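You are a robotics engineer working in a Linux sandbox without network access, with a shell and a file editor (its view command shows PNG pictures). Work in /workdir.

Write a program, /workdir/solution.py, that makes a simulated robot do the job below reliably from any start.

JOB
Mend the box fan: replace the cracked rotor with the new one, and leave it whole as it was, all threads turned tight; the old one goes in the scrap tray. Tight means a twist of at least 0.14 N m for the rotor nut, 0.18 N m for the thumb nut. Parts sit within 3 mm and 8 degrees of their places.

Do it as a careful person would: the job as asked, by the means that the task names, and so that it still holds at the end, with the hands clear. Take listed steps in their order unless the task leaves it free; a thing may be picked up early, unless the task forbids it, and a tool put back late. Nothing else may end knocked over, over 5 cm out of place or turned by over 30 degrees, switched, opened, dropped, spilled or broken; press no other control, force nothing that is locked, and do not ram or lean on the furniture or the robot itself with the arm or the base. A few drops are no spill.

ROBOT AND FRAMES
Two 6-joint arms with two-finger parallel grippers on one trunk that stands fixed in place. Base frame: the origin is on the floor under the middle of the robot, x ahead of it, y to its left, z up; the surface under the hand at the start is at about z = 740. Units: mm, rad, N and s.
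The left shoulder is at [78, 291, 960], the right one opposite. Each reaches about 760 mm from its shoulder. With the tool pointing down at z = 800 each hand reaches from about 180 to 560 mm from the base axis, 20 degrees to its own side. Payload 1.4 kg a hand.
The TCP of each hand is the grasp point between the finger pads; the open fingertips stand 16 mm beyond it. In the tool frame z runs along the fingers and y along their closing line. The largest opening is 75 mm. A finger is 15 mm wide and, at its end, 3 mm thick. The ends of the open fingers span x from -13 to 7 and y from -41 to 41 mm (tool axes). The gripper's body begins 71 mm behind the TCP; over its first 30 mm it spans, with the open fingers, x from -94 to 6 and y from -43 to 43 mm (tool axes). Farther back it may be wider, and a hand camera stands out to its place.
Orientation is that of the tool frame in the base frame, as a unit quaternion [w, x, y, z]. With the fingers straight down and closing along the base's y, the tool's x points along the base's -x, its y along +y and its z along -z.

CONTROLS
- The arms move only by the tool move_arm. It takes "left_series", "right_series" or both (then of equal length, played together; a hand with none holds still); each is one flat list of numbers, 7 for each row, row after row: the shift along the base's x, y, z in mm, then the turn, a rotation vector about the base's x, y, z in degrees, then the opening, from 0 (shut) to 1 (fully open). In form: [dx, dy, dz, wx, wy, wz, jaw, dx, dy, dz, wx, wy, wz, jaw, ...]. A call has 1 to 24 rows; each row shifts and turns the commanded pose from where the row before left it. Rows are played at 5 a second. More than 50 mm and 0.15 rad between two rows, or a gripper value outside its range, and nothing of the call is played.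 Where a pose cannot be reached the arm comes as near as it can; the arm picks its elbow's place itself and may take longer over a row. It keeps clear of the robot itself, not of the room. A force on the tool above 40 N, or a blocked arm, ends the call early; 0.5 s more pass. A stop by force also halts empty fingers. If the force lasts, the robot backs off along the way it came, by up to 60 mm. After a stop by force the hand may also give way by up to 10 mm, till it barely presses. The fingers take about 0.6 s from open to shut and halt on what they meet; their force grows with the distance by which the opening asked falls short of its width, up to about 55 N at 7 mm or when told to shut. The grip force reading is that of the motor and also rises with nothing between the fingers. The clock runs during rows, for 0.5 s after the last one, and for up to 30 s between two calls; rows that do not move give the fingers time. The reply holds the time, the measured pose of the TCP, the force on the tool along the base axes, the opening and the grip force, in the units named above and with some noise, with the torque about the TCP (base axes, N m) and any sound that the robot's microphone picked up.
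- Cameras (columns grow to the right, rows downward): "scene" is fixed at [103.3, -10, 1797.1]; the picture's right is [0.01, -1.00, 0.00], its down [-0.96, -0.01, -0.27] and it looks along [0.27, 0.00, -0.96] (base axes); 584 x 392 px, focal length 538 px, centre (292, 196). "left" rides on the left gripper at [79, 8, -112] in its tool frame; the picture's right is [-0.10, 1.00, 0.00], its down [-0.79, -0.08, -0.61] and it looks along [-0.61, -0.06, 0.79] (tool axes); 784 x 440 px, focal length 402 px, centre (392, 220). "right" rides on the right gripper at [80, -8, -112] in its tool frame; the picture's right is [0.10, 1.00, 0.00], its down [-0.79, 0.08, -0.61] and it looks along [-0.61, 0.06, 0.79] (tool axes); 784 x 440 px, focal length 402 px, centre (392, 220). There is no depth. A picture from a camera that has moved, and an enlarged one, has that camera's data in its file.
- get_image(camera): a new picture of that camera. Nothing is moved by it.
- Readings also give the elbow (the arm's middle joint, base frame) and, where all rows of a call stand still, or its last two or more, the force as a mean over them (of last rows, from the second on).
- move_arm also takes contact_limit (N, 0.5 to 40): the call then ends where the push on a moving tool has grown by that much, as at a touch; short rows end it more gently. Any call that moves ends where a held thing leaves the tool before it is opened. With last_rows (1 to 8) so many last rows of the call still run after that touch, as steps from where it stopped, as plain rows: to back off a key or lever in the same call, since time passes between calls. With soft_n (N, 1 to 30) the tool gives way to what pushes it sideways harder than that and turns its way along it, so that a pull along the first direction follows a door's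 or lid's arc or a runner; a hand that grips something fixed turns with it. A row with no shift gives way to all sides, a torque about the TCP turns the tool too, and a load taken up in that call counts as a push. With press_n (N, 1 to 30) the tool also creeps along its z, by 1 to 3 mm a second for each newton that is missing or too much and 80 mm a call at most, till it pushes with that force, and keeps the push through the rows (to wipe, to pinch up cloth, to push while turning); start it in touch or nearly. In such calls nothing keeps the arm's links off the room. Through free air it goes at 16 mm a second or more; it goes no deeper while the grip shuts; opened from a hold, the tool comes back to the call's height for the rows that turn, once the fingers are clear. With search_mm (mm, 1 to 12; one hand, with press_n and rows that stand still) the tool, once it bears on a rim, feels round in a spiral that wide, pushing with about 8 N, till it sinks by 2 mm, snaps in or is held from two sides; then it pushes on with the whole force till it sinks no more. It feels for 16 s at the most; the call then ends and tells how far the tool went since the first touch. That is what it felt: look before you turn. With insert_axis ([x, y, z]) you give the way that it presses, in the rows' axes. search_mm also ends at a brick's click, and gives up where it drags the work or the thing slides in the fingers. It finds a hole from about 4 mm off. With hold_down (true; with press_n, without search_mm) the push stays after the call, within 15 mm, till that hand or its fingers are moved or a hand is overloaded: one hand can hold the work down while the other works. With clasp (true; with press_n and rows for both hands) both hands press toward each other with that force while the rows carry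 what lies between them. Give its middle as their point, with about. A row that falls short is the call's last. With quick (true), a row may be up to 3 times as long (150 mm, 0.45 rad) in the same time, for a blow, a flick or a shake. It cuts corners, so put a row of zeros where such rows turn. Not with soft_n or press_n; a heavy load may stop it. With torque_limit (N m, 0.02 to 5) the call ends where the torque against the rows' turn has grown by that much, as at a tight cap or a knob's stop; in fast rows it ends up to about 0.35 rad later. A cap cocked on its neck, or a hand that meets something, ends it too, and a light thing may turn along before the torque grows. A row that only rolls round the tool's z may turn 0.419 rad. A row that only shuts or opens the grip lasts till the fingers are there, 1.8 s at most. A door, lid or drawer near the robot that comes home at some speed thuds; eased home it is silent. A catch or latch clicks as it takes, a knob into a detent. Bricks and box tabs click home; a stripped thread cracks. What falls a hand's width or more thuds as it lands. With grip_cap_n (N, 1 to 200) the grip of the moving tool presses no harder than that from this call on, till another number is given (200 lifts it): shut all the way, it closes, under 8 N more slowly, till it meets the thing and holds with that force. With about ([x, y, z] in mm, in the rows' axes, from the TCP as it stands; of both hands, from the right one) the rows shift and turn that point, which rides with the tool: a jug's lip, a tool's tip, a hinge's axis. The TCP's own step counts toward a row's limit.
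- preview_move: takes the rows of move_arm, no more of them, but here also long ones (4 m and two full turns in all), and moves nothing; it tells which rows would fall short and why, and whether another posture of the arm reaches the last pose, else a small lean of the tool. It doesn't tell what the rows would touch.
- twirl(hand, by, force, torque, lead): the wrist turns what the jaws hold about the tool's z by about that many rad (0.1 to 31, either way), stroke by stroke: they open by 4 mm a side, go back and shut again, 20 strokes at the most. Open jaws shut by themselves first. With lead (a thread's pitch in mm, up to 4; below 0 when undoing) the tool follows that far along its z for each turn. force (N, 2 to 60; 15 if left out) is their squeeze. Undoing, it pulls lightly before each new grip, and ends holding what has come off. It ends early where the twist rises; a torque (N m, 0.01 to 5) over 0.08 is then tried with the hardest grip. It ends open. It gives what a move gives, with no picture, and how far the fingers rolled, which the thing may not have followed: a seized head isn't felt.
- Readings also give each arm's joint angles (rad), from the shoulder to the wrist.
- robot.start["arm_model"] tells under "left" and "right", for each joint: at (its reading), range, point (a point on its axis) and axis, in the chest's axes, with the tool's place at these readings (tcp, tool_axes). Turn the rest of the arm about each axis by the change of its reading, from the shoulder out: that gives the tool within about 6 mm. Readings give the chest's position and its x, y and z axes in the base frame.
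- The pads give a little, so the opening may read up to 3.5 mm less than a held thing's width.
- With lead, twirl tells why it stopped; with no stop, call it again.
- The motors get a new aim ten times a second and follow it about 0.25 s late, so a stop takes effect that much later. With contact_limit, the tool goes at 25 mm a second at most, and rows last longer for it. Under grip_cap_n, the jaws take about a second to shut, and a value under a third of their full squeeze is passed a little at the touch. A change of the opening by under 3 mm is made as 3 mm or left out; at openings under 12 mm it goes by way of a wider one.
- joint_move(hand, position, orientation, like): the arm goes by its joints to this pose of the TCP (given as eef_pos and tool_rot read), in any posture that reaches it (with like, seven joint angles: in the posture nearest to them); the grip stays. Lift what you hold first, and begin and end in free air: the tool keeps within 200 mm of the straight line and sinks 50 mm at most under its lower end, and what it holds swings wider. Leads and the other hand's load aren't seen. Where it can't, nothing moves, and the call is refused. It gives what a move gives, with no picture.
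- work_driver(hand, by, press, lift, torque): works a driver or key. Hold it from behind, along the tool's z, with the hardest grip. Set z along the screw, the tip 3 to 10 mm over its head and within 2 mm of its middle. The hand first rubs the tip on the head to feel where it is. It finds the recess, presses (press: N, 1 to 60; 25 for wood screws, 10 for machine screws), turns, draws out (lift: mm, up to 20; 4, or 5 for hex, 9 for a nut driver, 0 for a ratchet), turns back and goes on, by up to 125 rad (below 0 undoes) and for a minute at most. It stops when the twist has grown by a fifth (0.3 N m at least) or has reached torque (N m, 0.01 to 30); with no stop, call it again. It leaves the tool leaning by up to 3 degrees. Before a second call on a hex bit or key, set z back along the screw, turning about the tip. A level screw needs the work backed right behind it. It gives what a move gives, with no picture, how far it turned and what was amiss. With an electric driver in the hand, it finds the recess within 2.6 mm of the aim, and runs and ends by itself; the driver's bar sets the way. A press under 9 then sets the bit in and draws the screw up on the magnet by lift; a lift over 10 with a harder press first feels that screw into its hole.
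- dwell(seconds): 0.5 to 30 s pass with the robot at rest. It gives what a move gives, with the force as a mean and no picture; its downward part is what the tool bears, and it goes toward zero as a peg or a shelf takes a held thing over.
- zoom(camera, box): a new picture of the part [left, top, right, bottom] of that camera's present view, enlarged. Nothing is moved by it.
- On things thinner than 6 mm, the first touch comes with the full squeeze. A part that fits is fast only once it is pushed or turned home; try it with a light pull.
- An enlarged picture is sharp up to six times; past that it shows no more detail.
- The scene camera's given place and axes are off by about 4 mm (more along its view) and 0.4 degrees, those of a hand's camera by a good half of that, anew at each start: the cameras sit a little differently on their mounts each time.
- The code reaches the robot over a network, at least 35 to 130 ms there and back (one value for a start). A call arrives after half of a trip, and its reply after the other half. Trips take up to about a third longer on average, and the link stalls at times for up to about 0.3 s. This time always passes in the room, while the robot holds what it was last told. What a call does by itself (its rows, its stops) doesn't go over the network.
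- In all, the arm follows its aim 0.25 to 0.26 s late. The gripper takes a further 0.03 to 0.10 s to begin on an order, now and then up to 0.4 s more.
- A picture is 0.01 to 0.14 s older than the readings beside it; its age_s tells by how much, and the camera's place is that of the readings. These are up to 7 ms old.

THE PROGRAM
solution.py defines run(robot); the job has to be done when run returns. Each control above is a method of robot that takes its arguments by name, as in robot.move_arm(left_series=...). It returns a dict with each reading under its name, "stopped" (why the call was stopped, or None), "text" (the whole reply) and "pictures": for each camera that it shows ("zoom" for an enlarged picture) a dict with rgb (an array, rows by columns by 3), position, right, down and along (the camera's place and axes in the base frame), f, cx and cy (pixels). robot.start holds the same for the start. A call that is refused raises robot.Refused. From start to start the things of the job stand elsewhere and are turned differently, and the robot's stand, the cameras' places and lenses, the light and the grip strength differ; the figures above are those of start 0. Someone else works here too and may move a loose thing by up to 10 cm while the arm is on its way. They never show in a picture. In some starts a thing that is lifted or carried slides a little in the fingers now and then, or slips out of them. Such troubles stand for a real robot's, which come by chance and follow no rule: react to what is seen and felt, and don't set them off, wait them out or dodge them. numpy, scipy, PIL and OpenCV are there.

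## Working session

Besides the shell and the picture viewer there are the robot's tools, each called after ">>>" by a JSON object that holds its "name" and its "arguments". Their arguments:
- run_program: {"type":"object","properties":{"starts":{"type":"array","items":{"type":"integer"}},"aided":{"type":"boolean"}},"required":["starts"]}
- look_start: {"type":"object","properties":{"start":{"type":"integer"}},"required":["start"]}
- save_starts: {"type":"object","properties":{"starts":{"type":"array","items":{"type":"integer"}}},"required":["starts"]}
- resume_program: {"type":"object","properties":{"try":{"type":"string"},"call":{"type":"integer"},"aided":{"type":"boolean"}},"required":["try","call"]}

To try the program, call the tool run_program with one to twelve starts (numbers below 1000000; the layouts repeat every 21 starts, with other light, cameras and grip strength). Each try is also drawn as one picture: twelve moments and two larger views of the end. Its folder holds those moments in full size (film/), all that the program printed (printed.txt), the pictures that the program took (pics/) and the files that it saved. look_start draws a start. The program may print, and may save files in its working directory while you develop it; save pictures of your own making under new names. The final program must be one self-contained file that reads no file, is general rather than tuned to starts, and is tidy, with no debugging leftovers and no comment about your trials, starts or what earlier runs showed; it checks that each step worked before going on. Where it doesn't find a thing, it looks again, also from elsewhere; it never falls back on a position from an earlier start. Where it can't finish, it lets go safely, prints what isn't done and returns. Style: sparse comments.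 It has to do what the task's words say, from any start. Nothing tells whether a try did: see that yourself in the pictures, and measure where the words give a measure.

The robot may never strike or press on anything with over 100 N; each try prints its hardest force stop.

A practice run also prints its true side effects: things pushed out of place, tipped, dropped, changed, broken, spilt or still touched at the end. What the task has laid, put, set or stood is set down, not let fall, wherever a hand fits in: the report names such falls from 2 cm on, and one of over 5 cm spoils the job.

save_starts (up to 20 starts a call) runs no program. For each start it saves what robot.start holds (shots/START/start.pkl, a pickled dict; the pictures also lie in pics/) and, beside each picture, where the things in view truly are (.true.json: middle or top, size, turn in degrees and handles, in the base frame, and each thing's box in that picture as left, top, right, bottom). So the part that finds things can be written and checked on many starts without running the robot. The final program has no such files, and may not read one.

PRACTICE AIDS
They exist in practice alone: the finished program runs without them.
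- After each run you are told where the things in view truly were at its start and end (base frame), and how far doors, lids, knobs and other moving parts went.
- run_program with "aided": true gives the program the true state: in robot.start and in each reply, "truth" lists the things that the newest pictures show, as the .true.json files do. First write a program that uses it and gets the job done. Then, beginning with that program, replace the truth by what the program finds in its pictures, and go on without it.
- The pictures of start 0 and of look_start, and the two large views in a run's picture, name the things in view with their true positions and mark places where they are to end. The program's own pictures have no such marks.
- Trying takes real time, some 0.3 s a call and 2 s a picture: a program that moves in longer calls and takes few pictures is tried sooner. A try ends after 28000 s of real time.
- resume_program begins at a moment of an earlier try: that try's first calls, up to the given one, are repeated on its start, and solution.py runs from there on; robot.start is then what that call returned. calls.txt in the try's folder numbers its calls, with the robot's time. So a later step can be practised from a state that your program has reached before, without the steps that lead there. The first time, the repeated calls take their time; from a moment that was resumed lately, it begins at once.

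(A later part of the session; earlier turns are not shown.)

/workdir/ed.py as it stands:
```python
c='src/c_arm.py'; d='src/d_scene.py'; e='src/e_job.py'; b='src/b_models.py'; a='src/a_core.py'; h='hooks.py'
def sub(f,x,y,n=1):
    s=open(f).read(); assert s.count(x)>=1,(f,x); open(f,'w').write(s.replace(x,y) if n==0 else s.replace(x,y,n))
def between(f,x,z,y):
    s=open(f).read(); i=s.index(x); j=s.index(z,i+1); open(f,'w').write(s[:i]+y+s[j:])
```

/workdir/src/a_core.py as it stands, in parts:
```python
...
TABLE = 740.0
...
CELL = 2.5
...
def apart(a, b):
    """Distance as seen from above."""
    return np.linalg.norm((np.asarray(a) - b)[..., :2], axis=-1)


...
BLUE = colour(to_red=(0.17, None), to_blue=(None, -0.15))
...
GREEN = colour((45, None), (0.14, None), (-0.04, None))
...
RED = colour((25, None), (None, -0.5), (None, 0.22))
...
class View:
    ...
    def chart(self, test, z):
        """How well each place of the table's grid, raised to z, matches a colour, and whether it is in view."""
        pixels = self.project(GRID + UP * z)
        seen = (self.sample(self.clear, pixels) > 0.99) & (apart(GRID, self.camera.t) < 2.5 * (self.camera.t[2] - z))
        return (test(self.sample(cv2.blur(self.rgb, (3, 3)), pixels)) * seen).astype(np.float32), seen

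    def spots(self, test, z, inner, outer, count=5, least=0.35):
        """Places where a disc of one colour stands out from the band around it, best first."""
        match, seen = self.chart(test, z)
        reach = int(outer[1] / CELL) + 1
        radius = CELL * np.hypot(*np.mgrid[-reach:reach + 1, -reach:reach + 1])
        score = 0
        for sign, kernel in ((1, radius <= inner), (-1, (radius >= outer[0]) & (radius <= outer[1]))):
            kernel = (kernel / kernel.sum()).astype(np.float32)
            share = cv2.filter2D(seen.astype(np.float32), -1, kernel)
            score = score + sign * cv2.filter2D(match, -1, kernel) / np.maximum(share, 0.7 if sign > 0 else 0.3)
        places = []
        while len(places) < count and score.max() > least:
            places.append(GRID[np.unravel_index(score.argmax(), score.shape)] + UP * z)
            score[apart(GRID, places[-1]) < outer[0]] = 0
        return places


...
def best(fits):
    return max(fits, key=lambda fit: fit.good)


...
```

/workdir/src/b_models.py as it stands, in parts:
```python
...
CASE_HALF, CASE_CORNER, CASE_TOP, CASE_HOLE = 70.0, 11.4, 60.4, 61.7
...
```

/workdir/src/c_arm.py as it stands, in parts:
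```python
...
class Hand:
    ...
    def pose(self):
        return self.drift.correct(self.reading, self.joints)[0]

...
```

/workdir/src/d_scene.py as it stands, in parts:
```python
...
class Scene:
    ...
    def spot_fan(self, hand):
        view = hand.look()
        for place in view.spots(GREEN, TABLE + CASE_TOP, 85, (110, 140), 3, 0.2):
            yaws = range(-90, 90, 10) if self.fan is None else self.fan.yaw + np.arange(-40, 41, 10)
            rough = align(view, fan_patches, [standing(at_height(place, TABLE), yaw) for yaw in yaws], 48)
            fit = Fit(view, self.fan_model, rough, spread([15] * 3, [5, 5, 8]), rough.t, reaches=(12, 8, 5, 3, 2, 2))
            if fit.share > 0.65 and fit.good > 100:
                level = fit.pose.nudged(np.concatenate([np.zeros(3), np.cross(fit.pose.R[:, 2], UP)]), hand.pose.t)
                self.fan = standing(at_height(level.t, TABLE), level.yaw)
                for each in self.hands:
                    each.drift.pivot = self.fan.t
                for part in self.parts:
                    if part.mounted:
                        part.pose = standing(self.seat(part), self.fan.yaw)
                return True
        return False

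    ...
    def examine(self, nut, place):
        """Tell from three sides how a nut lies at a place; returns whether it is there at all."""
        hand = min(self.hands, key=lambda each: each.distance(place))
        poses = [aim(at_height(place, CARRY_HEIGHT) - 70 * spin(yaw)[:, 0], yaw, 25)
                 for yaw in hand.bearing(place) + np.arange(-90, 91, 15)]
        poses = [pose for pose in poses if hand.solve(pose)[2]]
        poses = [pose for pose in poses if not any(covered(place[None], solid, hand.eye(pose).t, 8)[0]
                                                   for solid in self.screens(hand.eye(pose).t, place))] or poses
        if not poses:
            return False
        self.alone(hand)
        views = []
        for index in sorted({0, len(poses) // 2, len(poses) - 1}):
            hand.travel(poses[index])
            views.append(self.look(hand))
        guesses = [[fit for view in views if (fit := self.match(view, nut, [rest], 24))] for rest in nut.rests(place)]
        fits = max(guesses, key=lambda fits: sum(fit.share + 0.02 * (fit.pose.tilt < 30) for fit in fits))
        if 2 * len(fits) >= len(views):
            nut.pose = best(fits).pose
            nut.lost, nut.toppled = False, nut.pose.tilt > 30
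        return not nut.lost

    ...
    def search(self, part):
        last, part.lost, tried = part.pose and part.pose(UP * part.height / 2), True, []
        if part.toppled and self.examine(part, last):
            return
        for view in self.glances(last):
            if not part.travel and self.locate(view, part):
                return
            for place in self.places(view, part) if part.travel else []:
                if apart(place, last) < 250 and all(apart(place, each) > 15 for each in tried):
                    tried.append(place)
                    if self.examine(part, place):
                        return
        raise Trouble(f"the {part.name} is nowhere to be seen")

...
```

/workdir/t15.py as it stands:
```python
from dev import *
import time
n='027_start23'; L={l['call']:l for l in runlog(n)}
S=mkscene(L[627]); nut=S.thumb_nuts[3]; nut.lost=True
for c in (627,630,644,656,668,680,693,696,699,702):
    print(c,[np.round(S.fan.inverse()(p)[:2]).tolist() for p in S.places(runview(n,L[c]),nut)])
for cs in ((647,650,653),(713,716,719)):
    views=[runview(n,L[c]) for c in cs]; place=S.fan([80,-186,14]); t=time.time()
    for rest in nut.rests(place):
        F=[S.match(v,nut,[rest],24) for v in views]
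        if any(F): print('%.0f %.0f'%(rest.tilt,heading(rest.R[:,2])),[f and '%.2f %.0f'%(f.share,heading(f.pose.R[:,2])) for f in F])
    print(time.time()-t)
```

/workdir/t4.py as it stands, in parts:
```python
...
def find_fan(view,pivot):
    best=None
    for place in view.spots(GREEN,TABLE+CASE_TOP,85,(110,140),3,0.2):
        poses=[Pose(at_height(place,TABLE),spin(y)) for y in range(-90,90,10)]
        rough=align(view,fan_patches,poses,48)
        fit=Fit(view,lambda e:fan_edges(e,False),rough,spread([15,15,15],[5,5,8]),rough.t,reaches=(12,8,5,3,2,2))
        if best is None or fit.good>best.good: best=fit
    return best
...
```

```bash
cd /workdir && python - <<'E'
from ed import *
between(a,'        """Places where a disc of one colour','        places = []','''        """Places where a disc of one colour lies within a band of table or tray, best first."""
        match, seen = self.chart(test, z)
        clutter = np.maximum(match, seen - self.chart(BLUE, z)[0] - self.chart(RED, z)[0])
        reach = int(outer[1] / CELL) + 1
        radius = CELL * np.hypot(*np.mgrid[-reach:reach + 1, -reach:reach + 1])

        def mean(values, kernel, least_seen):
            kernel = (kernel / kernel.sum()).astype(np.float32)
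            share = cv2.filter2D(seen.astype(np.float32), -1, kernel)
            return cv2.filter2D(values, -1, kernel) / np.maximum(share, least_seen)

        score = mean(match, radius <= inner, 0.7) - mean(clutter, (radius >= outer[0]) & (radius <= outer[1]), 0.3)
''')
sub(a,"count=5, least=0.35):","count=5, least=0.25):")
sub(d,"view.spots(GREEN, TABLE + CASE_TOP, 85, (110, 140), 3, 0.2)","view.spots(GREEN, TABLE + CASE_TOP, 85, (110, 140), 3, 0.1)")
sub(d,'''        fits = max(guesses, key=lambda fits: sum(fit.share + 0.02 * (fit.pose.tilt < 30) for fit in fits))
        if 2 * len(fits) >= len(views):
            nut.pose = best(fits).pose
''','''        scores = [sum(fit.share - 0.4 + 0.03 * (fit.pose.tilt < 30) for fit in fits) for fits in guesses]
        if max(scores) > 0.22 * len(views):
            nut.pose = best(guesses[np.argmax(scores)]).pose
''')
sub(d,"if apart(place, last) < 250 and all(apart(place, each) > 15 for each in tried):","if all(apart(place, each) > 15 for each in tried):")
E
sed -i 's/^for cs in.*/for cs in ():/' t15.py; python t15.py; cat t5.py | head -30; sed -i 's/(110,140),3,0.2/(110,140),3,0.1/' t4.py; python t4.py 0 60 2>&1 | awk '{ if ($6<0.7 || $4=="none") print }'
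```

```text
627 [[90.0, -191.0]]
630 [[87.0, -191.0], [-27.0, -300.0]]
644 [[87.0, -194.0], [-28.0, -280.0]]
656 [[87.0, -191.0], [-28.0, -277.0], [-24.0, -322.0]]
668 [[90.0, -191.0], [-26.0, -322.0]]
680 [[85.0, -191.0]]
693 [[82.0, -189.0]]
696 [[136.0, 673.0]]
699 [[149.0, 744.0]]
702 [[-30.0, -293.0], [-29.0, -320.0]]
from t4 import *
ims=[]
for n in range(int(sys.argv[1]),int(sys.argv[2])):
    r=Rb(n); T=truth(n); J=Job(r); S=J.scene
    for h in J.hands: h.calibrate()
    assert any(map(S.spot_fan,J.hands))
    c=np.array(T['box fan case']['centre'])
    for h,p in zip(J.hands,(S.new_rotor,S.tray)):
        t=time.time(); v=S.look(h); v.raw=r.start['pictures'][h.side]['rgb']; t1=time.time(); ok=S.locate(v,p)
        f=S.match(v,p,[p.pose],24) if ok else None
        print(n,h.side,v.shows_fan,p.name,ok,'%.1f %.1f'%(t1-t,time.time()-t1),(S.fan.inverse()(p.pose.t)-(np.array(T[p.name]['centre'])-c)*[1,1,0],round(p.pose.yaw-S.fan.yaw,1),f and (f.good,f.visible)) if ok else (np.array(T[p.name]['centre'])-c))
        ims.append(overlay(v,p.edges,p.pose) if ok else v.raw)
save(ims[:12],cols=3,scale=0.66)
7 right True 116 220 0.53 [-34.23 -17.8   -2.16] yaw -2.3 tilt 2.7 0.3s
13 right True none
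15 left True 48 108 0.44 [-45.75  56.43   5.73] yaw 2.5 tilt 2.8 0.4s
26 left True 10 154 0.06 [-21.08 139.12  13.43] yaw -73.0 tilt 0.7 0.4s
34 right True none
41 left True 86 181 0.48 [-33.84  59.8   41.94] yaw -87.9 tilt 3.9 0.3s
44 left True 98 200 0.49 [-4.12  6.04 20.11] yaw -2.9 tilt 3.4 0.4s
45 left True 23 125 0.18 [-33.7   39.94  -3.01] yaw -40.3 tilt 3.0 0.4s
48 right True 133 249 0.53 [ -9.06 -11.91  13.56] yaw 0.1 tilt 2.7 0.6s
49 right True 104 228 0.46 [-14.78 -16.77  12.91] yaw -1.2 tilt 2.0 0.5s
54 left True 139 247 0.56 [13.86  4.17 -2.55] yaw 5.1 tilt 2.6 0.7s
55 right True none
57 left True 52 110 0.47 [-45.76  55.76   5.66] yaw 2.4 tilt 2.7 0.6s
```

```bash
cd /workdir && ls && wc -l src/*.py && cat build.sh && cat src/a_core.py src/b_models.py
```

```text
ba.py
blade.py
build.sh
dev.py
dims.py
ed.py
exp1.py
fanfit.py
fing.pkl
fing.py
hooks.py
kin.py
mont.py
old
pics
reach.py
runs
shots
solution.py
src
start0
t1.py
t10.py
t11.py
t12.py
t13.py
t14.py
t15.py
t2.py
t3.py
t4.py
t5.py
t6.py
t7.py
t8.py
t9.py
tr.sh
view
  389 src/a_core.py
  237 src/b_models.py
  299 src/c_arm.py
  282 src/d_scene.py
  440 src/e_job.py
 1647 total
#!/bin/bash
# build.sh clean | build.sh dev ["extra python"]
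cd /workdir
cat src/a_core.py src/b_models.py src/c_arm.py src/d_scene.py src/e_job.py > solution.py
if [ "$1" != clean ]; then cat hooks.py >> solution.py; echo "$2" >> solution.py; fi
python -c "import solution" && wc -l solution.py
"""Swap the cracked rotor of a box fan, guided by the two hand cameras.

Lengths are in mm; yaw and pitch of a tool are in degrees.
"""
import copy
import functools
import itertools
import re

import cv2
import numpy as np
from scipy.spatial.transform import Rotation

UP = np.array([0.0, 0.0, 1.0])
TABLE = 740.0
TABLE_COLOUR = np.array([67.0, 100.0, 132.0])
GLARE_HUE = np.array([0.83, 1.0, 0.96])  # what is overexposed passes for both green and pale
CELL = 2.5
GRID = np.stack(np.meshgrid(np.arange(120, 760, CELL), np.arange(-700, 700, CELL), [0], indexing="ij"), -1)[:, :, 0]


class Trouble(Exception):
    """A step did not work out."""


# ---------------------------------------------------------------- geometry

def rot(vector):
    return Rotation.from_rotvec(vector).as_matrix()


def rotvec(matrix):
    return Rotation.from_matrix(matrix).as_rotvec()


def spin(degrees):
    return rot(UP * np.radians(degrees))


def unit(vector):
    return vector / (np.linalg.norm(vector, axis=-1, keepdims=True) + 1e-12)


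def heading(vector):
    return np.degrees(np.arctan2(vector[1], vector[0]))


def wrap(angle, period=360):
    return (angle + period / 2) % period - period / 2


def apart(a, b):
    """Distance as seen from above."""
    return np.linalg.norm((np.asarray(a) - b)[..., :2], axis=-1)


def at_height(point, z):
    return np.array([point[0], point[1], z])


def ring(radius, z, count, start=0.0, end=360.0):
    a = np.radians(start + (np.arange(count) + 0.5) / count * (end - start))
    return np.stack([radius * np.cos(a), radius * np.sin(a), np.full(count, float(z))], 1)


class Pose:
    def __init__(self, t=(0, 0, 0), R=np.eye(3)):
        self.t, self.R = np.array(t, float), R

    def __call__(self, points):
        return np.asarray(points, float) @ self.R.T + self.t

    def __matmul__(self, other):
        return Pose(self(other.t), self.R @ other.R)

    def __add__(self, shift):
        return Pose(self.t + shift, self.R)

    def inverse(self):
        return Pose(-self.R.T @ self.t, self.R.T)

    def nudged(self, step, pivot):
        """Shifted by step[:3] and turned by step[3:] about the pivot."""
        turn = rot(step[3:6])
        return Pose(turn @ (self.t - pivot) + pivot + step[:3], turn @ self.R)

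    def step_to(self, other, pivot):
        change = other @ self.inverse()
        return np.concatenate([change(pivot) - pivot, rotvec(change.R)])

    @property
    def yaw(self):
        return heading(self.R[:, 0])

    @property
    def tilt(self):
        return np.degrees(np.arccos(np.clip(self.R[2, 2], -1, 1)))


def standing(point, yaw=0.0):
    return Pose(point, spin(yaw))


def spread(shift, turn, axes=np.eye(3)):
    """Covariance of a pose from its likely errors (mm, degrees) along the given axes."""
    both = np.kron(np.eye(2), axes)
    return both @ np.diag(np.concatenate([shift, np.radians(turn)]) ** 2) @ both.T


# ---------------------------------------------------------------- pictures

def above(value, level, width):
    return 1 / (1 + np.exp(np.clip((level - value) / width, -30, 30)))


def tones(rgb):
    """Brightness, and the log ratios of green to red and of green to blue."""
    log = np.log(np.maximum(rgb, 0) + 3.0)
    return rgb.mean(-1), log[..., 1] - log[..., 0], log[..., 1] - log[..., 2]


def colour(bright=(None, None), to_red=(None, None), to_blue=(None, None)):
    def test(rgb):
        score = 1.0
        for value, (low, high), width in zip(tones(rgb), (bright, to_red, to_blue), (7, 0.028, 0.025)):
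            if low is not None:
                score = score * above(value, low, width)
            if high is not None:
                score = score * above(-value, -high, width)
        return score * np.ones(rgb.shape[:-1])
    return test


@functools.lru_cache(None)
def other(test):
    return lambda rgb: 1 - test(rgb)


def between(inner, outer=None):
    """Test for an edge from one colour to another, or to anything else."""
    outer = outer or other(inner)
    return lambda inside, outside: inner(inside) * outer(outside)


ANY = colour()
BLUE = colour(to_red=(0.17, None), to_blue=(None, -0.15))
TABLE_TOP = colour(to_red=(0.17, 0.8), to_blue=(None, -0.15))
GREEN = colour((45, None), (0.14, None), (-0.04, None))
DARK = colour((None, 102), (-0.12, 0.2), (-0.17, None))
PALE = colour((80, None), (-0.12, 0.22), (-0.17, 0.17))
BROWN = colour((35, None), (-0.3, 0.08), (0.22, None))
ORANGE = colour((25, None), (-1.0, -0.33), (0.25, None))
RED = colour((25, None), (None, -0.5), (None, 0.22))


def dark_rim(inside, outside):
    bright = inside.mean(-1)
    return np.maximum(DARK(inside), above(-bright, -26, 3)) * np.maximum(
        (BLUE(outside) + RED(outside)) * above(bright, 26, 3), above(outside.mean(-1) - 1.2 * bright, 4, 2))


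class View:
    """A picture, colour-balanced on the table top, with the pose of its camera."""

    def __init__(self, picture, camera, gain=None):
        rgb = picture["rgb"].astype(np.float32)
        small = cv2.blur(rgb, (5, 5))[::4, ::4]
        bright, to_red, to_blue = tones(small)
        table = small[(to_blue < -0.14) & (to_red > 0.12) & (bright > 40)]
        if len(table) > 300:
            gain = TABLE_COLOUR / np.median(table, 0)
        self.gain = np.ones(3) if gain is None else gain
        glare = above(np.minimum(rgb[..., 1], rgb[..., 2] + 8), 238, 4)[..., None]
        self.rgb = ((1 - glare) * rgb * self.gain + glare * rgb[..., 1:2] * self.gain[1] * GLARE_HUE).astype(np.float32)
        self.camera, self.focal = camera, picture["f"]
        self.centre = np.array([picture["cx"], picture["cy"]]) - 0.5
        self.clear = np.zeros(rgb.shape[:2], np.float32)
        self.clear[4:-4, 4:-4] = 1

    def project(self, points):
        local = (np.asarray(points, float) - self.camera.t) @ self.camera.R
        return local[..., :2] / np.maximum(local[..., 2:], 1) * self.focal + self.centre

    def ray(self, pixels):
        flat = (np.asarray(pixels, float) - self.centre) / self.focal
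        return unit(np.concatenate([flat, np.ones_like(flat[..., :1])], -1)) @ self.camera.R.T

    def on_plane(self, pixels, z):
        ray = self.ray(pixels)
        return self.camera.t + ray * (z - self.camera.t[2]) / np.minimum(ray[..., 2:], -0.02)

    def sample(self, image, pixels):
        grid = pixels.reshape(len(pixels), -1, 2).astype(np.float32)
        values = cv2.remap(image, grid[..., 0], grid[..., 1], cv2.INTER_LINEAR)
        return values.reshape(pixels.shape[:-1] + image.shape[2:])

    def outline(self, points):
        return cv2.convexHull(np.clip(self.project(points), -5000, 5000).astype(np.int32))

    def without(self, solids):
        view = copy.copy(self)
        view.clear = self.clear.copy()
        for solid in solids:
            if ((solid - self.camera.t) @ self.camera.R[:, 2]).max() > 20:
                cv2.fillConvexPoly(view.clear, self.outline(solid), 0)
        return view

    def chart(self, test, z):
        """How well each place of the table's grid, raised to z, matches a colour, and whether it is in view."""
        pixels = self.project(GRID + UP * z)
        seen = (self.sample(self.clear, pixels) > 0.99) & (apart(GRID, self.camera.t) < 2.5 * (self.camera.t[2] - z))
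        return (test(self.sample(cv2.blur(self.rgb, (3, 3)), pixels)) * seen).astype(np.float32), seen

    def spots(self, test, z, inner, outer, count=5, least=0.25):
        """Places where a disc of one colour lies within a band of table or tray, best first."""
        match, seen = self.chart(test, z)
        clutter = np.maximum(match, seen - self.chart(BLUE, z)[0] - self.chart(RED, z)[0])
        reach = int(outer[1] / CELL) + 1
        radius = CELL * np.hypot(*np.mgrid[-reach:reach + 1, -reach:reach + 1])

        def mean(values, kernel, least_seen):
            kernel = (kernel / kernel.sum()).astype(np.float32)
            share = cv2.filter2D(seen.astype(np.float32), -1, kernel)
            return cv2.filter2D(values, -1, kernel) / np.maximum(share, least_seen)

        score = mean(match, radius <= inner, 0.7) - mean(clutter, (radius >= outer[0]) & (radius <= outer[1]), 0.3)
        places = []
        while len(places) < count and score.max() > least:
            places.append(GRID[np.unravel_index(score.argmax(), score.shape)] + UP * z)
            score[apart(GRID, places[-1]) < outer[0]] = 0
        return places


# ---------------------------------------------------------------- fitting models to pictures

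class Edges:
    """Points on a model's edges: place, tangent, outward side, and a test of the colours across."""

    def __init__(self):
        self.rows = np.zeros((0, 11))
        self.tests = []

    point = property(lambda self: self.rows[:, 0:3])
    along = property(lambda self: self.rows[:, 3:6])
    out = property(lambda self: self.rows[:, 6:9])
    kind = property(lambda self: self.rows[:, 9])
    loose = property(lambda self: self.rows[:, 10:])

    def add(self, points, along, out, test, loose=False):
        if test not in self.tests:
            self.tests.append(test)
        rows = np.zeros((len(points), 11))
        rows[:, 0:3], rows[:, 3:6], rows[:, 6:9] = points, along, out
        rows[:, 9:] = self.tests.index(test), loose
        self.rows = np.vstack([self.rows, rows])

    def line(self, a, b, out, test, count, margin=0.04, loose=False):
        share = np.linspace(margin, 1 - margin, count)[:, None]
        self.add(a + share * (b - a), unit(b - a), out, test, loose)

    def circle(self, centre, radius, test, count, start=0.0, end=360.0, side=1):
        out = ring(1, 0, count, start, end)
        self.add(centre + radius * out, np.cross(UP, out), side * out, test)

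    def silhouette(self, solid, eye, test, spacing=1.5):
        corners = solid[cv2.convexHull(flatten(solid, solid, eye), returnPoints=False)[:, 0]]
        closed = np.vstack([corners, corners[:1]])
        steps = np.diff(closed, axis=0)
        length = np.concatenate([[0], np.cumsum(np.linalg.norm(steps, axis=1))])
        marks = np.arange(spacing / 2, length[-1], spacing)
        points = np.stack([np.interp(marks, length, axis) for axis in closed.T], 1)
        self.add(points, unit(steps[np.searchsorted(length, marks) - 1]), unit(points - solid.mean(0)), test)

    def keep(self, chosen):
        self.rows = self.rows[chosen]
        return self


def flatten(points, solid, eye):
    """Points as seen from the eye, in mm on a plane through the solid."""
    towards = solid.mean(0) - eye
    across = unit(np.cross(towards, [0.3, 0.9, 0.1]))
    rays = points - eye
    rays = rays * (towards @ towards / np.maximum(rays @ towards, 1))[:, None]
    return (rays @ np.stack([across, np.cross(unit(towards), across)], 1)).astype(np.float32)


def covered(points, solid, eye, margin=0.0):
    """Which points lie within a convex solid's outline, seen from the eye."""
    hull = cv2.convexHull(flatten(solid, solid, eye))
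    depths = [cv2.pointPolygonTest(hull, (float(u), float(v)), True) for u, v in flatten(points, solid, eye)]
    return np.array(depths) > -margin


def find_edges(view, edges, pose, reach):
    """For each model point, the best edge pixel within reach, its normal and its strength."""
    pixels = view.project(pose(edges.point))
    tangent = unit(view.project(pose(edges.point + 0.1 * edges.along)) - pixels)
    normal = tangent[:, ::-1] * [1, -1]
    normal *= np.sign(((view.project(pose(edges.point + 0.1 * edges.out)) - pixels) * normal).sum(1))[:, None]
    offsets = np.arange(-reach - 4, reach + 5)
    probes = pixels[:, None] + offsets[None, :, None] * normal[:, None]
    profile = sum(view.sample(view.rgb, probes + k * tangent[:, None]) for k in (-1.5, -0.5, 0.5, 1.5)) / 4

    def at(shift):
        return profile[:, 4 + shift:len(offsets) - 4 + shift]

    inside, outside = (at(-2) + at(-3)) / 2, (at(2) + at(3)) / 2
    slope = [((at(k + 1) - at(k - 1)) * unit(outside - inside)).sum(-1) for k in (-1, 0, 1)]
    score = np.minimum(slope[1], np.linalg.norm(outside - inside, axis=-1))
    score = np.minimum(score, 60 + 0.1 * score) * ((slope[1] >= slope[0]) & (slope[1] > slope[2]))
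    score *= np.sqrt(130 / np.clip((inside + outside).mean(-1), 40, 130))
    for kind, test in enumerate(edges.tests):
        chosen = edges.kind == kind
        score[chosen] *= test(inside[chosen], outside[chosen])
    score *= view.sample(view.clear, probes[:, 4:-4]) > 0.99
    best = np.argmax(score * np.exp(-0.5 * (offsets[4:-4] / (0.8 * reach + 0.5)) ** 2), 1)
    rows = np.arange(len(pixels))
    before, peak, after = (s[rows, best] for s in slope)
    fraction = np.clip(0.5 * (before - after) / np.minimum(before - 2 * peak + after, -1e-6), -0.6, 0.6)
    return pixels + (offsets[4 + best] + fraction)[:, None] * normal, normal, score[rows, best]


class Fit:
    """The pose of an edge model that best agrees with a view and with what was expected."""

    LOOSE = np.array([0.8, 0.8, 0.01])

    def __init__(self, view, model, expected, cov, pivot, start=None, reaches=(8, 5, 3, 2, 2)):
        weight = np.diag(np.concatenate([np.zeros(6), self.LOOSE ** -2]))
        weight[:6, :6] = np.linalg.inv(cov)
        state = np.concatenate([expected.step_to(start or expected, pivot), np.zeros(3)])
        probes = np.diag([1e-2] * 3 + [1e-4] * 3 + [1e-2, 1e-2, 1e-4])
        for reach in reaches:
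            pose = expected.nudged(state, pivot)
            edges = model(pose.inverse()(view.camera.t))
            edges.keep(view.sample(view.clear, view.project(pose(edges.point))) > 0.99)
            self.visible = len(edges.rows)
            if self.visible < 8:
                self.pose, self.cov, self.good, self.share = pose, cov, 0, 0.0
                return
            goal, normal, strength = find_edges(view, edges, pose, reach + 2 * int(edges.loose.any()))

            def misses(s):
                shift = np.append(s[6:8], 0) + s[8] * np.cross(UP, edges.point)
                pixels = view.project(expected.nudged(s, pivot)(edges.point + edges.loose * shift))
                return ((pixels - goal) * normal).sum(1)

            for rounds in range(4):
                miss = misses(state)
                slopes = np.stack([(misses(state + p) - miss) / p.sum() for p in probes], 1)
                trust = (strength > 7) / (1 + (miss / max(0.6, reach / (2 + rounds))) ** 2) ** 2
                trust /= (1.5 * max(1, reach / 2)) ** 2
                information = slopes.T @ (slopes * trust[:, None]) + weight
                state = state - np.linalg.solve(information, slopes.T @ (trust * miss) + weight @ state)
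        self.pose = expected.nudged(state, pivot)
        self.cov = np.linalg.inv(information)[:6, :6]
        self.good = int(((strength > 7) & (np.abs(misses(state)) < 1)).sum())
        self.share = self.good / self.visible


def best(fits):
    return max(fits, key=lambda fit: fit.good)


def align(view, patches, poses, span, step=4, slide=False):
    """Of the poses, each swung about the camera or slid along the table by up to span pixels, the best in colour."""
    half = int(span / step)
    size = 2 * half + 1
    small = cv2.resize(view.rgb, None, fx=2 / step, fy=2 / step, interpolation=cv2.INTER_AREA)
    maps, best_score, best = {}, -np.inf, None
    for pose in poses:
        scores = np.zeros((size, size))
        for points, test in patches(pose.inverse()(view.camera.t)):
            if test not in maps:
                match = cv2.resize(test(small) - 0.45, None, fx=0.5, fy=0.5, interpolation=cv2.INTER_AREA)
                maps[test] = np.pad(match * cv2.resize(view.clear, match.shape[::-1]), size)
            image = maps[test]
            for u, v in np.round((view.project(pose(points)) + 0.5) / step - 0.5).astype(int) + size - half:
                if 0 <= u <= image.shape[1] - size and 0 <= v <= image.shape[0] - size:
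                    scores += image[v:v + size, u:u + size]
        if scores.max() > best_score:
            best_score, best = scores.max(), (pose, np.unravel_index(scores.argmax(), scores.shape))
    pose, (row, column) = best
    pixel = view.project(pose.t) + (np.array([column, row]) - half) * step
    if slide:
        return Pose(view.on_plane(pixel, pose.t[2]), pose.R)
    swing = np.cross(unit(pose.t - view.camera.t), view.ray(pixel))
    return pose.nudged(np.concatenate([np.zeros(3), swing]), view.camera.t)


# ---------------------------------------------------------------- the fingers, as the hand camera sees them

CAMERA_MOUNT = Pose([79.27, 7.79, -110.96], Rotation.from_matrix(
    [[-0.0973, -0.7871, -0.6092], [0.9953, -0.077, -0.0596], [0, -0.6121, 0.7908]]).as_matrix())
FINGER_CORNERS = np.array([
    [5.75, -2.55, 16.14], [5.88, -7.33, -11.34], [6.29, -25.74, -56.36], [4.26, -0.3, 17.07],
    [-7.8, 0.57, 13.35], [-55.31, -2.45, -40.03], [5.45, 2.75, 16.74], [6.13, 7.38, -11.88],
    [5.71, 23.47, -49.1], [3.53, 25.14, -62.87], [3.45, 0.46, 18.37], [-9.55, -0.33, 11.5],
    [-45.08, 1.85, -28.63], [7.83, -31.02, -64.37], [7.67, -11.47, -64.25]])
FINGER_LINES = [
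    (0, 1, (0, -1, 0), 12), (1, 2, (0, -1, 0), 25), (3, 4, (0, 1, 0), 5), (4, 5, (0, 1, 0), 25),
    (6, 7, (0, 1, 0), 12), (7, 8, (0, 1, 0), 20), (8, 9, (0, 1, 0), 10), (10, 11, (0, -1, 0), 5),
    (11, 12, (0, -1, 0), 25), (13, 14, (0, 0, 1), 12), (0, 3, (1, 0, 1), 2), (6, 10, (1, 0, 1), 2)]


def finger_corners(gap, mirror):
    corners = FINGER_CORNERS.copy()
    corners[:6, 1] -= gap / 2
    corners[6:, 1] += gap / 2
    return corners * [1, mirror, 1]


def finger_edges(gap, mirror):
    edges, corners, rim = Edges(), finger_corners(gap, mirror), between(DARK)
    for a, b, out, count in FINGER_LINES:
        edges.line(corners[a], corners[b], np.multiply(out, [1, mirror, 1]), rim, count, 0.15 if count > 2 else 0.35)
    return edges


def mask_fingers(view, mount, gap, mirror):
    tool = view.camera @ mount.inverse()
    pixels = view.project(tool(finger_corners(gap, mirror)))
    for chain in ([2, 1, 0, 3, 4, 5], [9, 8, 7, 6, 10, 11, 12]):
        side = pixels[chain]
        shape = np.vstack([side, [side[-1, 0], 9000], [side[0, 0], 9000]]).astype(np.int32)
        cv2.fillPoly(view.clear, [shape], 0)
        cv2.polylines(view.clear, [shape], True, 0, 7)
    cv2.fillConvexPoly(view.clear, view.outline(tool(block((6, 6), (-200, 200), (-100, -62)))), 0)


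# ---------------------------------------------------------------- the fan (origin on the table, under the shaft)

def block(xs, ys, zs):
    return np.array(list(itertools.product(xs, ys, zs)), float)


def lathe(*rings):
    return np.vstack([ring(radius, z, 36) for radius, z in rings])


PLATE = np.array([80.1, 94.8, 7.0])
CASE_HALF, CASE_CORNER, CASE_TOP, CASE_HOLE = 70.0, 11.4, 60.4, 61.7
CORNERS = np.array([[1, 1, 0], [-1, 1, 0], [-1, -1, 0], [1, -1, 0]], float)
STUDS = 57 * CORNERS
SIDES = np.array([[1, 0, 0], [0, 1, 0], [-1, 0, 0], [0, -1, 0]], float)
CASE_SOLID = np.vstack([lathe((CASE_CORNER, 8), (CASE_CORNER, CASE_TOP)) + c * (CASE_HALF - CASE_CORNER)
                        for c in CORNERS])
FAN_BOX = block((-72, 72), (-72, 72), (0, 84))
FAN_SOLID = np.vstack([block((-84, 84), (-99, 99), (0, 28)), FAN_BOX])


def fan_edges(eye, hole):
    edges, straight = Edges(), CASE_HALF - CASE_CORNER
    on_green, off_green, off_plate = between(GREEN, GREEN), between(GREEN), between(PALE)
    for out in SIDES:
        along = np.cross(UP, out)
        middle, half = out * PLATE + UP * PLATE, along * PLATE
        edges.line(middle - half, middle + half, out, off_plate, 24, loose=True)
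    edges.keep(~covered(edges.point, CASE_SOLID, eye, 2))
    for out in SIDES:
        middle, half = out * CASE_HALF + UP * CASE_TOP, np.cross(UP, out) * straight
        edges.line(middle - half, middle + half, out, on_green if eye @ out > CASE_HALF + 8 else off_green, 40, 0.01)
    for k, corner in enumerate(CORNERS):
        centre = corner * straight + UP * CASE_TOP
        edges.circle(centre, CASE_CORNER, between(GREEN, ANY), 8, 90 * k, 90 * k + 90)
        slant = np.degrees(np.arccos(CASE_CORNER / max(apart(eye, centre), CASE_CORNER)))
        for angle in heading(eye - centre) + np.array([-slant, slant]):
            out = spin(angle)[:, 0]
            if (out * corner)[:2].min() > 0:
                edges.line(centre + CASE_CORNER * out - 40 * UP, centre + CASE_CORNER * out, out, off_green, 12)
    if hole:
        edges.circle(UP * CASE_TOP, CASE_HOLE, between(GREEN, ANY), 90, side=-1)
    return edges


def fan_patches(eye):
    """Points that should look green, pale and blue."""
    grid = block(np.arange(-66, 67, 6), np.arange(-66, 67, 6), (CASE_TOP,))
    green = [grid[(apart(grid, 0) > 66) & (np.min([apart(grid, stud) for stud in STUDS], 0) > 16)]]
    pale, blue = [], []
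    run = np.linspace(-1, 1, 15)[:, None]
    for out in SIDES:
        along = np.cross(UP, out) * run
        if eye @ out > CASE_HALF + 5:
            green += [out * CASE_HALF + 55 * along + UP * z for z in (35, 52)]
        pale.append((out + along) * (PLATE - 4) + UP * PLATE)
        blue += [(out + along) * (PLATE + margin) for margin in (6, 14)]
        if eye @ out < CASE_HALF:
            blue.append((out + 0.7 * along) * (CASE_HALF + 6) + UP * CASE_TOP)
    pale, blue = np.vstack(pale), np.vstack(blue)
    blue = blue[~covered(blue, CASE_SOLID, eye, 2) & ~covered(blue, block(*np.outer(PLATE, [-1, 1])), eye, 2)]
    return [(np.vstack(green), GREEN), (pale[~covered(pale, CASE_SOLID, eye, 2)], PALE), (blue, BLUE)]


# ---------------------------------------------------------------- loose parts (origin in the middle of the underside)

class Part:
    """A thing on the table or in the fan. The parts of the fan are gripped from above, across a round head.

    width: what the fingers read on the head; grip: its height; squeeze: how much less is asked of the fingers;
    mark: height, radius and surrounding band of the patch of colour by which it is found;
    period: the turn that makes it look the same; stem: how far it slides down its stud or shaft;
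    slants: the tilts at which it can lie on its side.
    """

    period, travel, squeeze, margin, enough = 0, 0.0, 4.5, 15.0, 0.55

    def __init__(self, name, tint, seat=(0, 0, 0), mounted=True):
        self.name, self.tint = name, tint
        self.rim = dark_rim if tint is DARK else between(tint)
        self.seat, self.mounted = np.array(seat, float), mounted
        self.pose, self.lost, self.toppled, self.rise = None, not mounted, False, 0.0

    @property
    def handle(self):
        point = self.pose(UP * self.grip)
        return at_height(point, self.lowest(self.pose) + 15) if self.toppled else point

    def lowest(self, pose):
        return pose(np.vstack(self.solids))[:, 2].min()

    def rests(self, place):
        """The ways in which it may lie at a place of the table."""
        yaws = (0 if self.pose is None else self.pose.yaw) + np.arange(-4, 4) / 8 * self.period
        return [standing(at_height(place, TABLE), yaw) for yaw in yaws]

    def edges(self, eye):
        edges = Edges()
        for solid in self.solids:
            first = len(edges.rows)
            edges.silhouette(solid, eye, self.rim, max(1.5, self.radius / 25))
            seen = np.ones(len(edges.rows), bool)
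            for cover in self.solids:
                if cover is not solid:
                    seen[first:] &= ~covered(edges.point[first:], cover, eye, 0.3)
            edges.keep(seen)
        return edges

    def patches(self, eye):
        rim = self.edges(eye)
        sideways = unit(np.cross(rim.along, rim.point - eye)) * self.radius / 7
        sideways *= np.sign((sideways * rim.out).sum(1))[:, None]
        return [(rim.point - sideways, self.tint), (rim.point + sideways, other(self.tint))]


class Nut(Part):
    """Right-hand thread of 1 mm pitch; it rests on the thread's start at `travel` over its seat."""

    travel, stem, radius, margin = 6.0, 6.0, 14.0, 28.0

    def rests(self, place):
        turns = [(0, 0), (0, 180), *itertools.product(range(0, 360, 24), self.slants)]
        poses = [Pose(R=spin(yaw) @ rot([0, np.radians(tilt), 0])) for yaw, tilt in turns]
        return [pose + at_height(place - pose(UP * self.height / 2), TABLE - self.lowest(pose)) for pose in poses]


class ThumbNut(Nut):
    width, height, grip, twist, slants = 24.1, 20.0, 14.0, 0.18, (63, 90)
    mark = (14, 10, (27, 34))
    solids = [lathe((12, 8.5), (12.7, 9.3), (12.7, 18.9), (11.9, 19.7)), lathe((8, 0), (8, 9))]


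class RotorNut(Nut):
    width, height, grip, twist, slants = 26.1, 15.0, 10.5, 0.14, (90,)
    mark = (8, 11, (25, 32))
    solids = [lathe((12.7, 0), (13.6, 0.8), (13.6, 14), (12.6, 15))]


class Rotor(Part):
    width, height, grip, radius, stem, period = 34.3, 22.0, 21.8, 57.0, 34.0, 360 / 7
    mark, enough = (7, 46, (64, 76)), 0.45
    hub = lathe((18, 0), (18, 21), (17, 22))
    blade = np.array([spin(angle) @ [radius, 0, z] for radius, angle, z in [
        (18, 6.0, 10.3), (33, 13.0, 10.8), (47.9, 16.5, 10.8), (54.7, 12.9, 9.6), (57, 7.7, 8.1),
        (57, -8.3, 4.3), (55, -14.4, 2.7), (48.1, -22.1, 1.3), (33, -26.0, 1.4), (18, -31.5, 1.5)]])
    blades = np.einsum("kij,nj->kni", [spin(k * 360 / 7) for k in range(7)], blade)
    solids = [hub, *blades]

    def edges(self, eye):
        edges = Edges()
        for blade in self.blades:
            for a, b in zip(blade, blade[1:]):
                edges.line(a, b, unit((a + b) / 2 - blade.mean(0)), self.rim, int(apart(a, b) / 3.5) + 1, 0.2)
        edges.keep(~covered(edges.point, self.hub, eye, 1))
        edges.circle(UP * 22, 17, between(ANY, ANY), 24)
        return edges

    def patches(self, eye):
        inner = np.vstack([blade.mean(0) + 0.7 * (blade - blade.mean(0)) for blade in self.blades])
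        gaps = np.vstack([ring(62, 6, 42), ring(50, 6, 7, -3, 357), ring(55, 6, 7, -1, 359)])
        return [(np.vstack([inner, ring(12, 22, 12)]), self.tint),
                (gaps[~covered(gaps, self.hub, eye, 1)], other(self.tint))]


class Guard(Part):
    width, height, grip, radius, stem, period, squeeze = 28.2, 14.0, 13.0, 90.0, 15.0, 90.0, 6.0
    mark = (9, 11, (26, 34))
    knob = lathe((15, 0), (15, 12.3), (14, 13.3))
    eyelet = lathe((8.5, 0), (8.5, 3))
    solids = [knob, *(eyelet + STUDS[:, None])]

    def edges(self, eye):
        edges, metal = Edges(), between(other(BLUE), ANY)
        wires = np.vstack([ring(radius, 2.75, 36) for radius in (62.9, 50.9, 38.9)])
        along = unit(np.cross(UP, wires))
        for side in (-1, 1):
            out = side * unit(np.cross(along, wires - eye))
            edges.add(wires + 0.62 * out, along, out, metal)
        for stud in STUDS:
            edges.circle(stud + 3 * UP, 8.5, metal, 28)
            edges.circle(stud + 3 * UP, 3.5, metal, 12, side=-1)
        edges.keep(~covered(edges.point, self.knob, eye, 1))
        edges.silhouette(self.knob, eye, self.rim)
        return edges

    def patches(self, eye):
        return [(np.vstack([ring(12, 13, 16), ring(6, 13, 6), ring(15, 5, 8, heading(eye) - 60, heading(eye) + 60)]), GREEN),
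                (np.vstack([ring(6.2, 3, 12) + stud for stud in STUDS]), other(BLUE)),
                (np.vstack([ring(13, 1.5, 12) + stud for stud in STUDS]), BLUE)]


class Tray(Part):
    height, half, radius, floor, period = 35.0, 85.0, 115.0, 4.0, 90.0
    mark = (20, 75, (125, 140))
    solids = [np.vstack([lathe((6, 0), (7, 35)) + 78 * corner for corner in CORNERS])]
```

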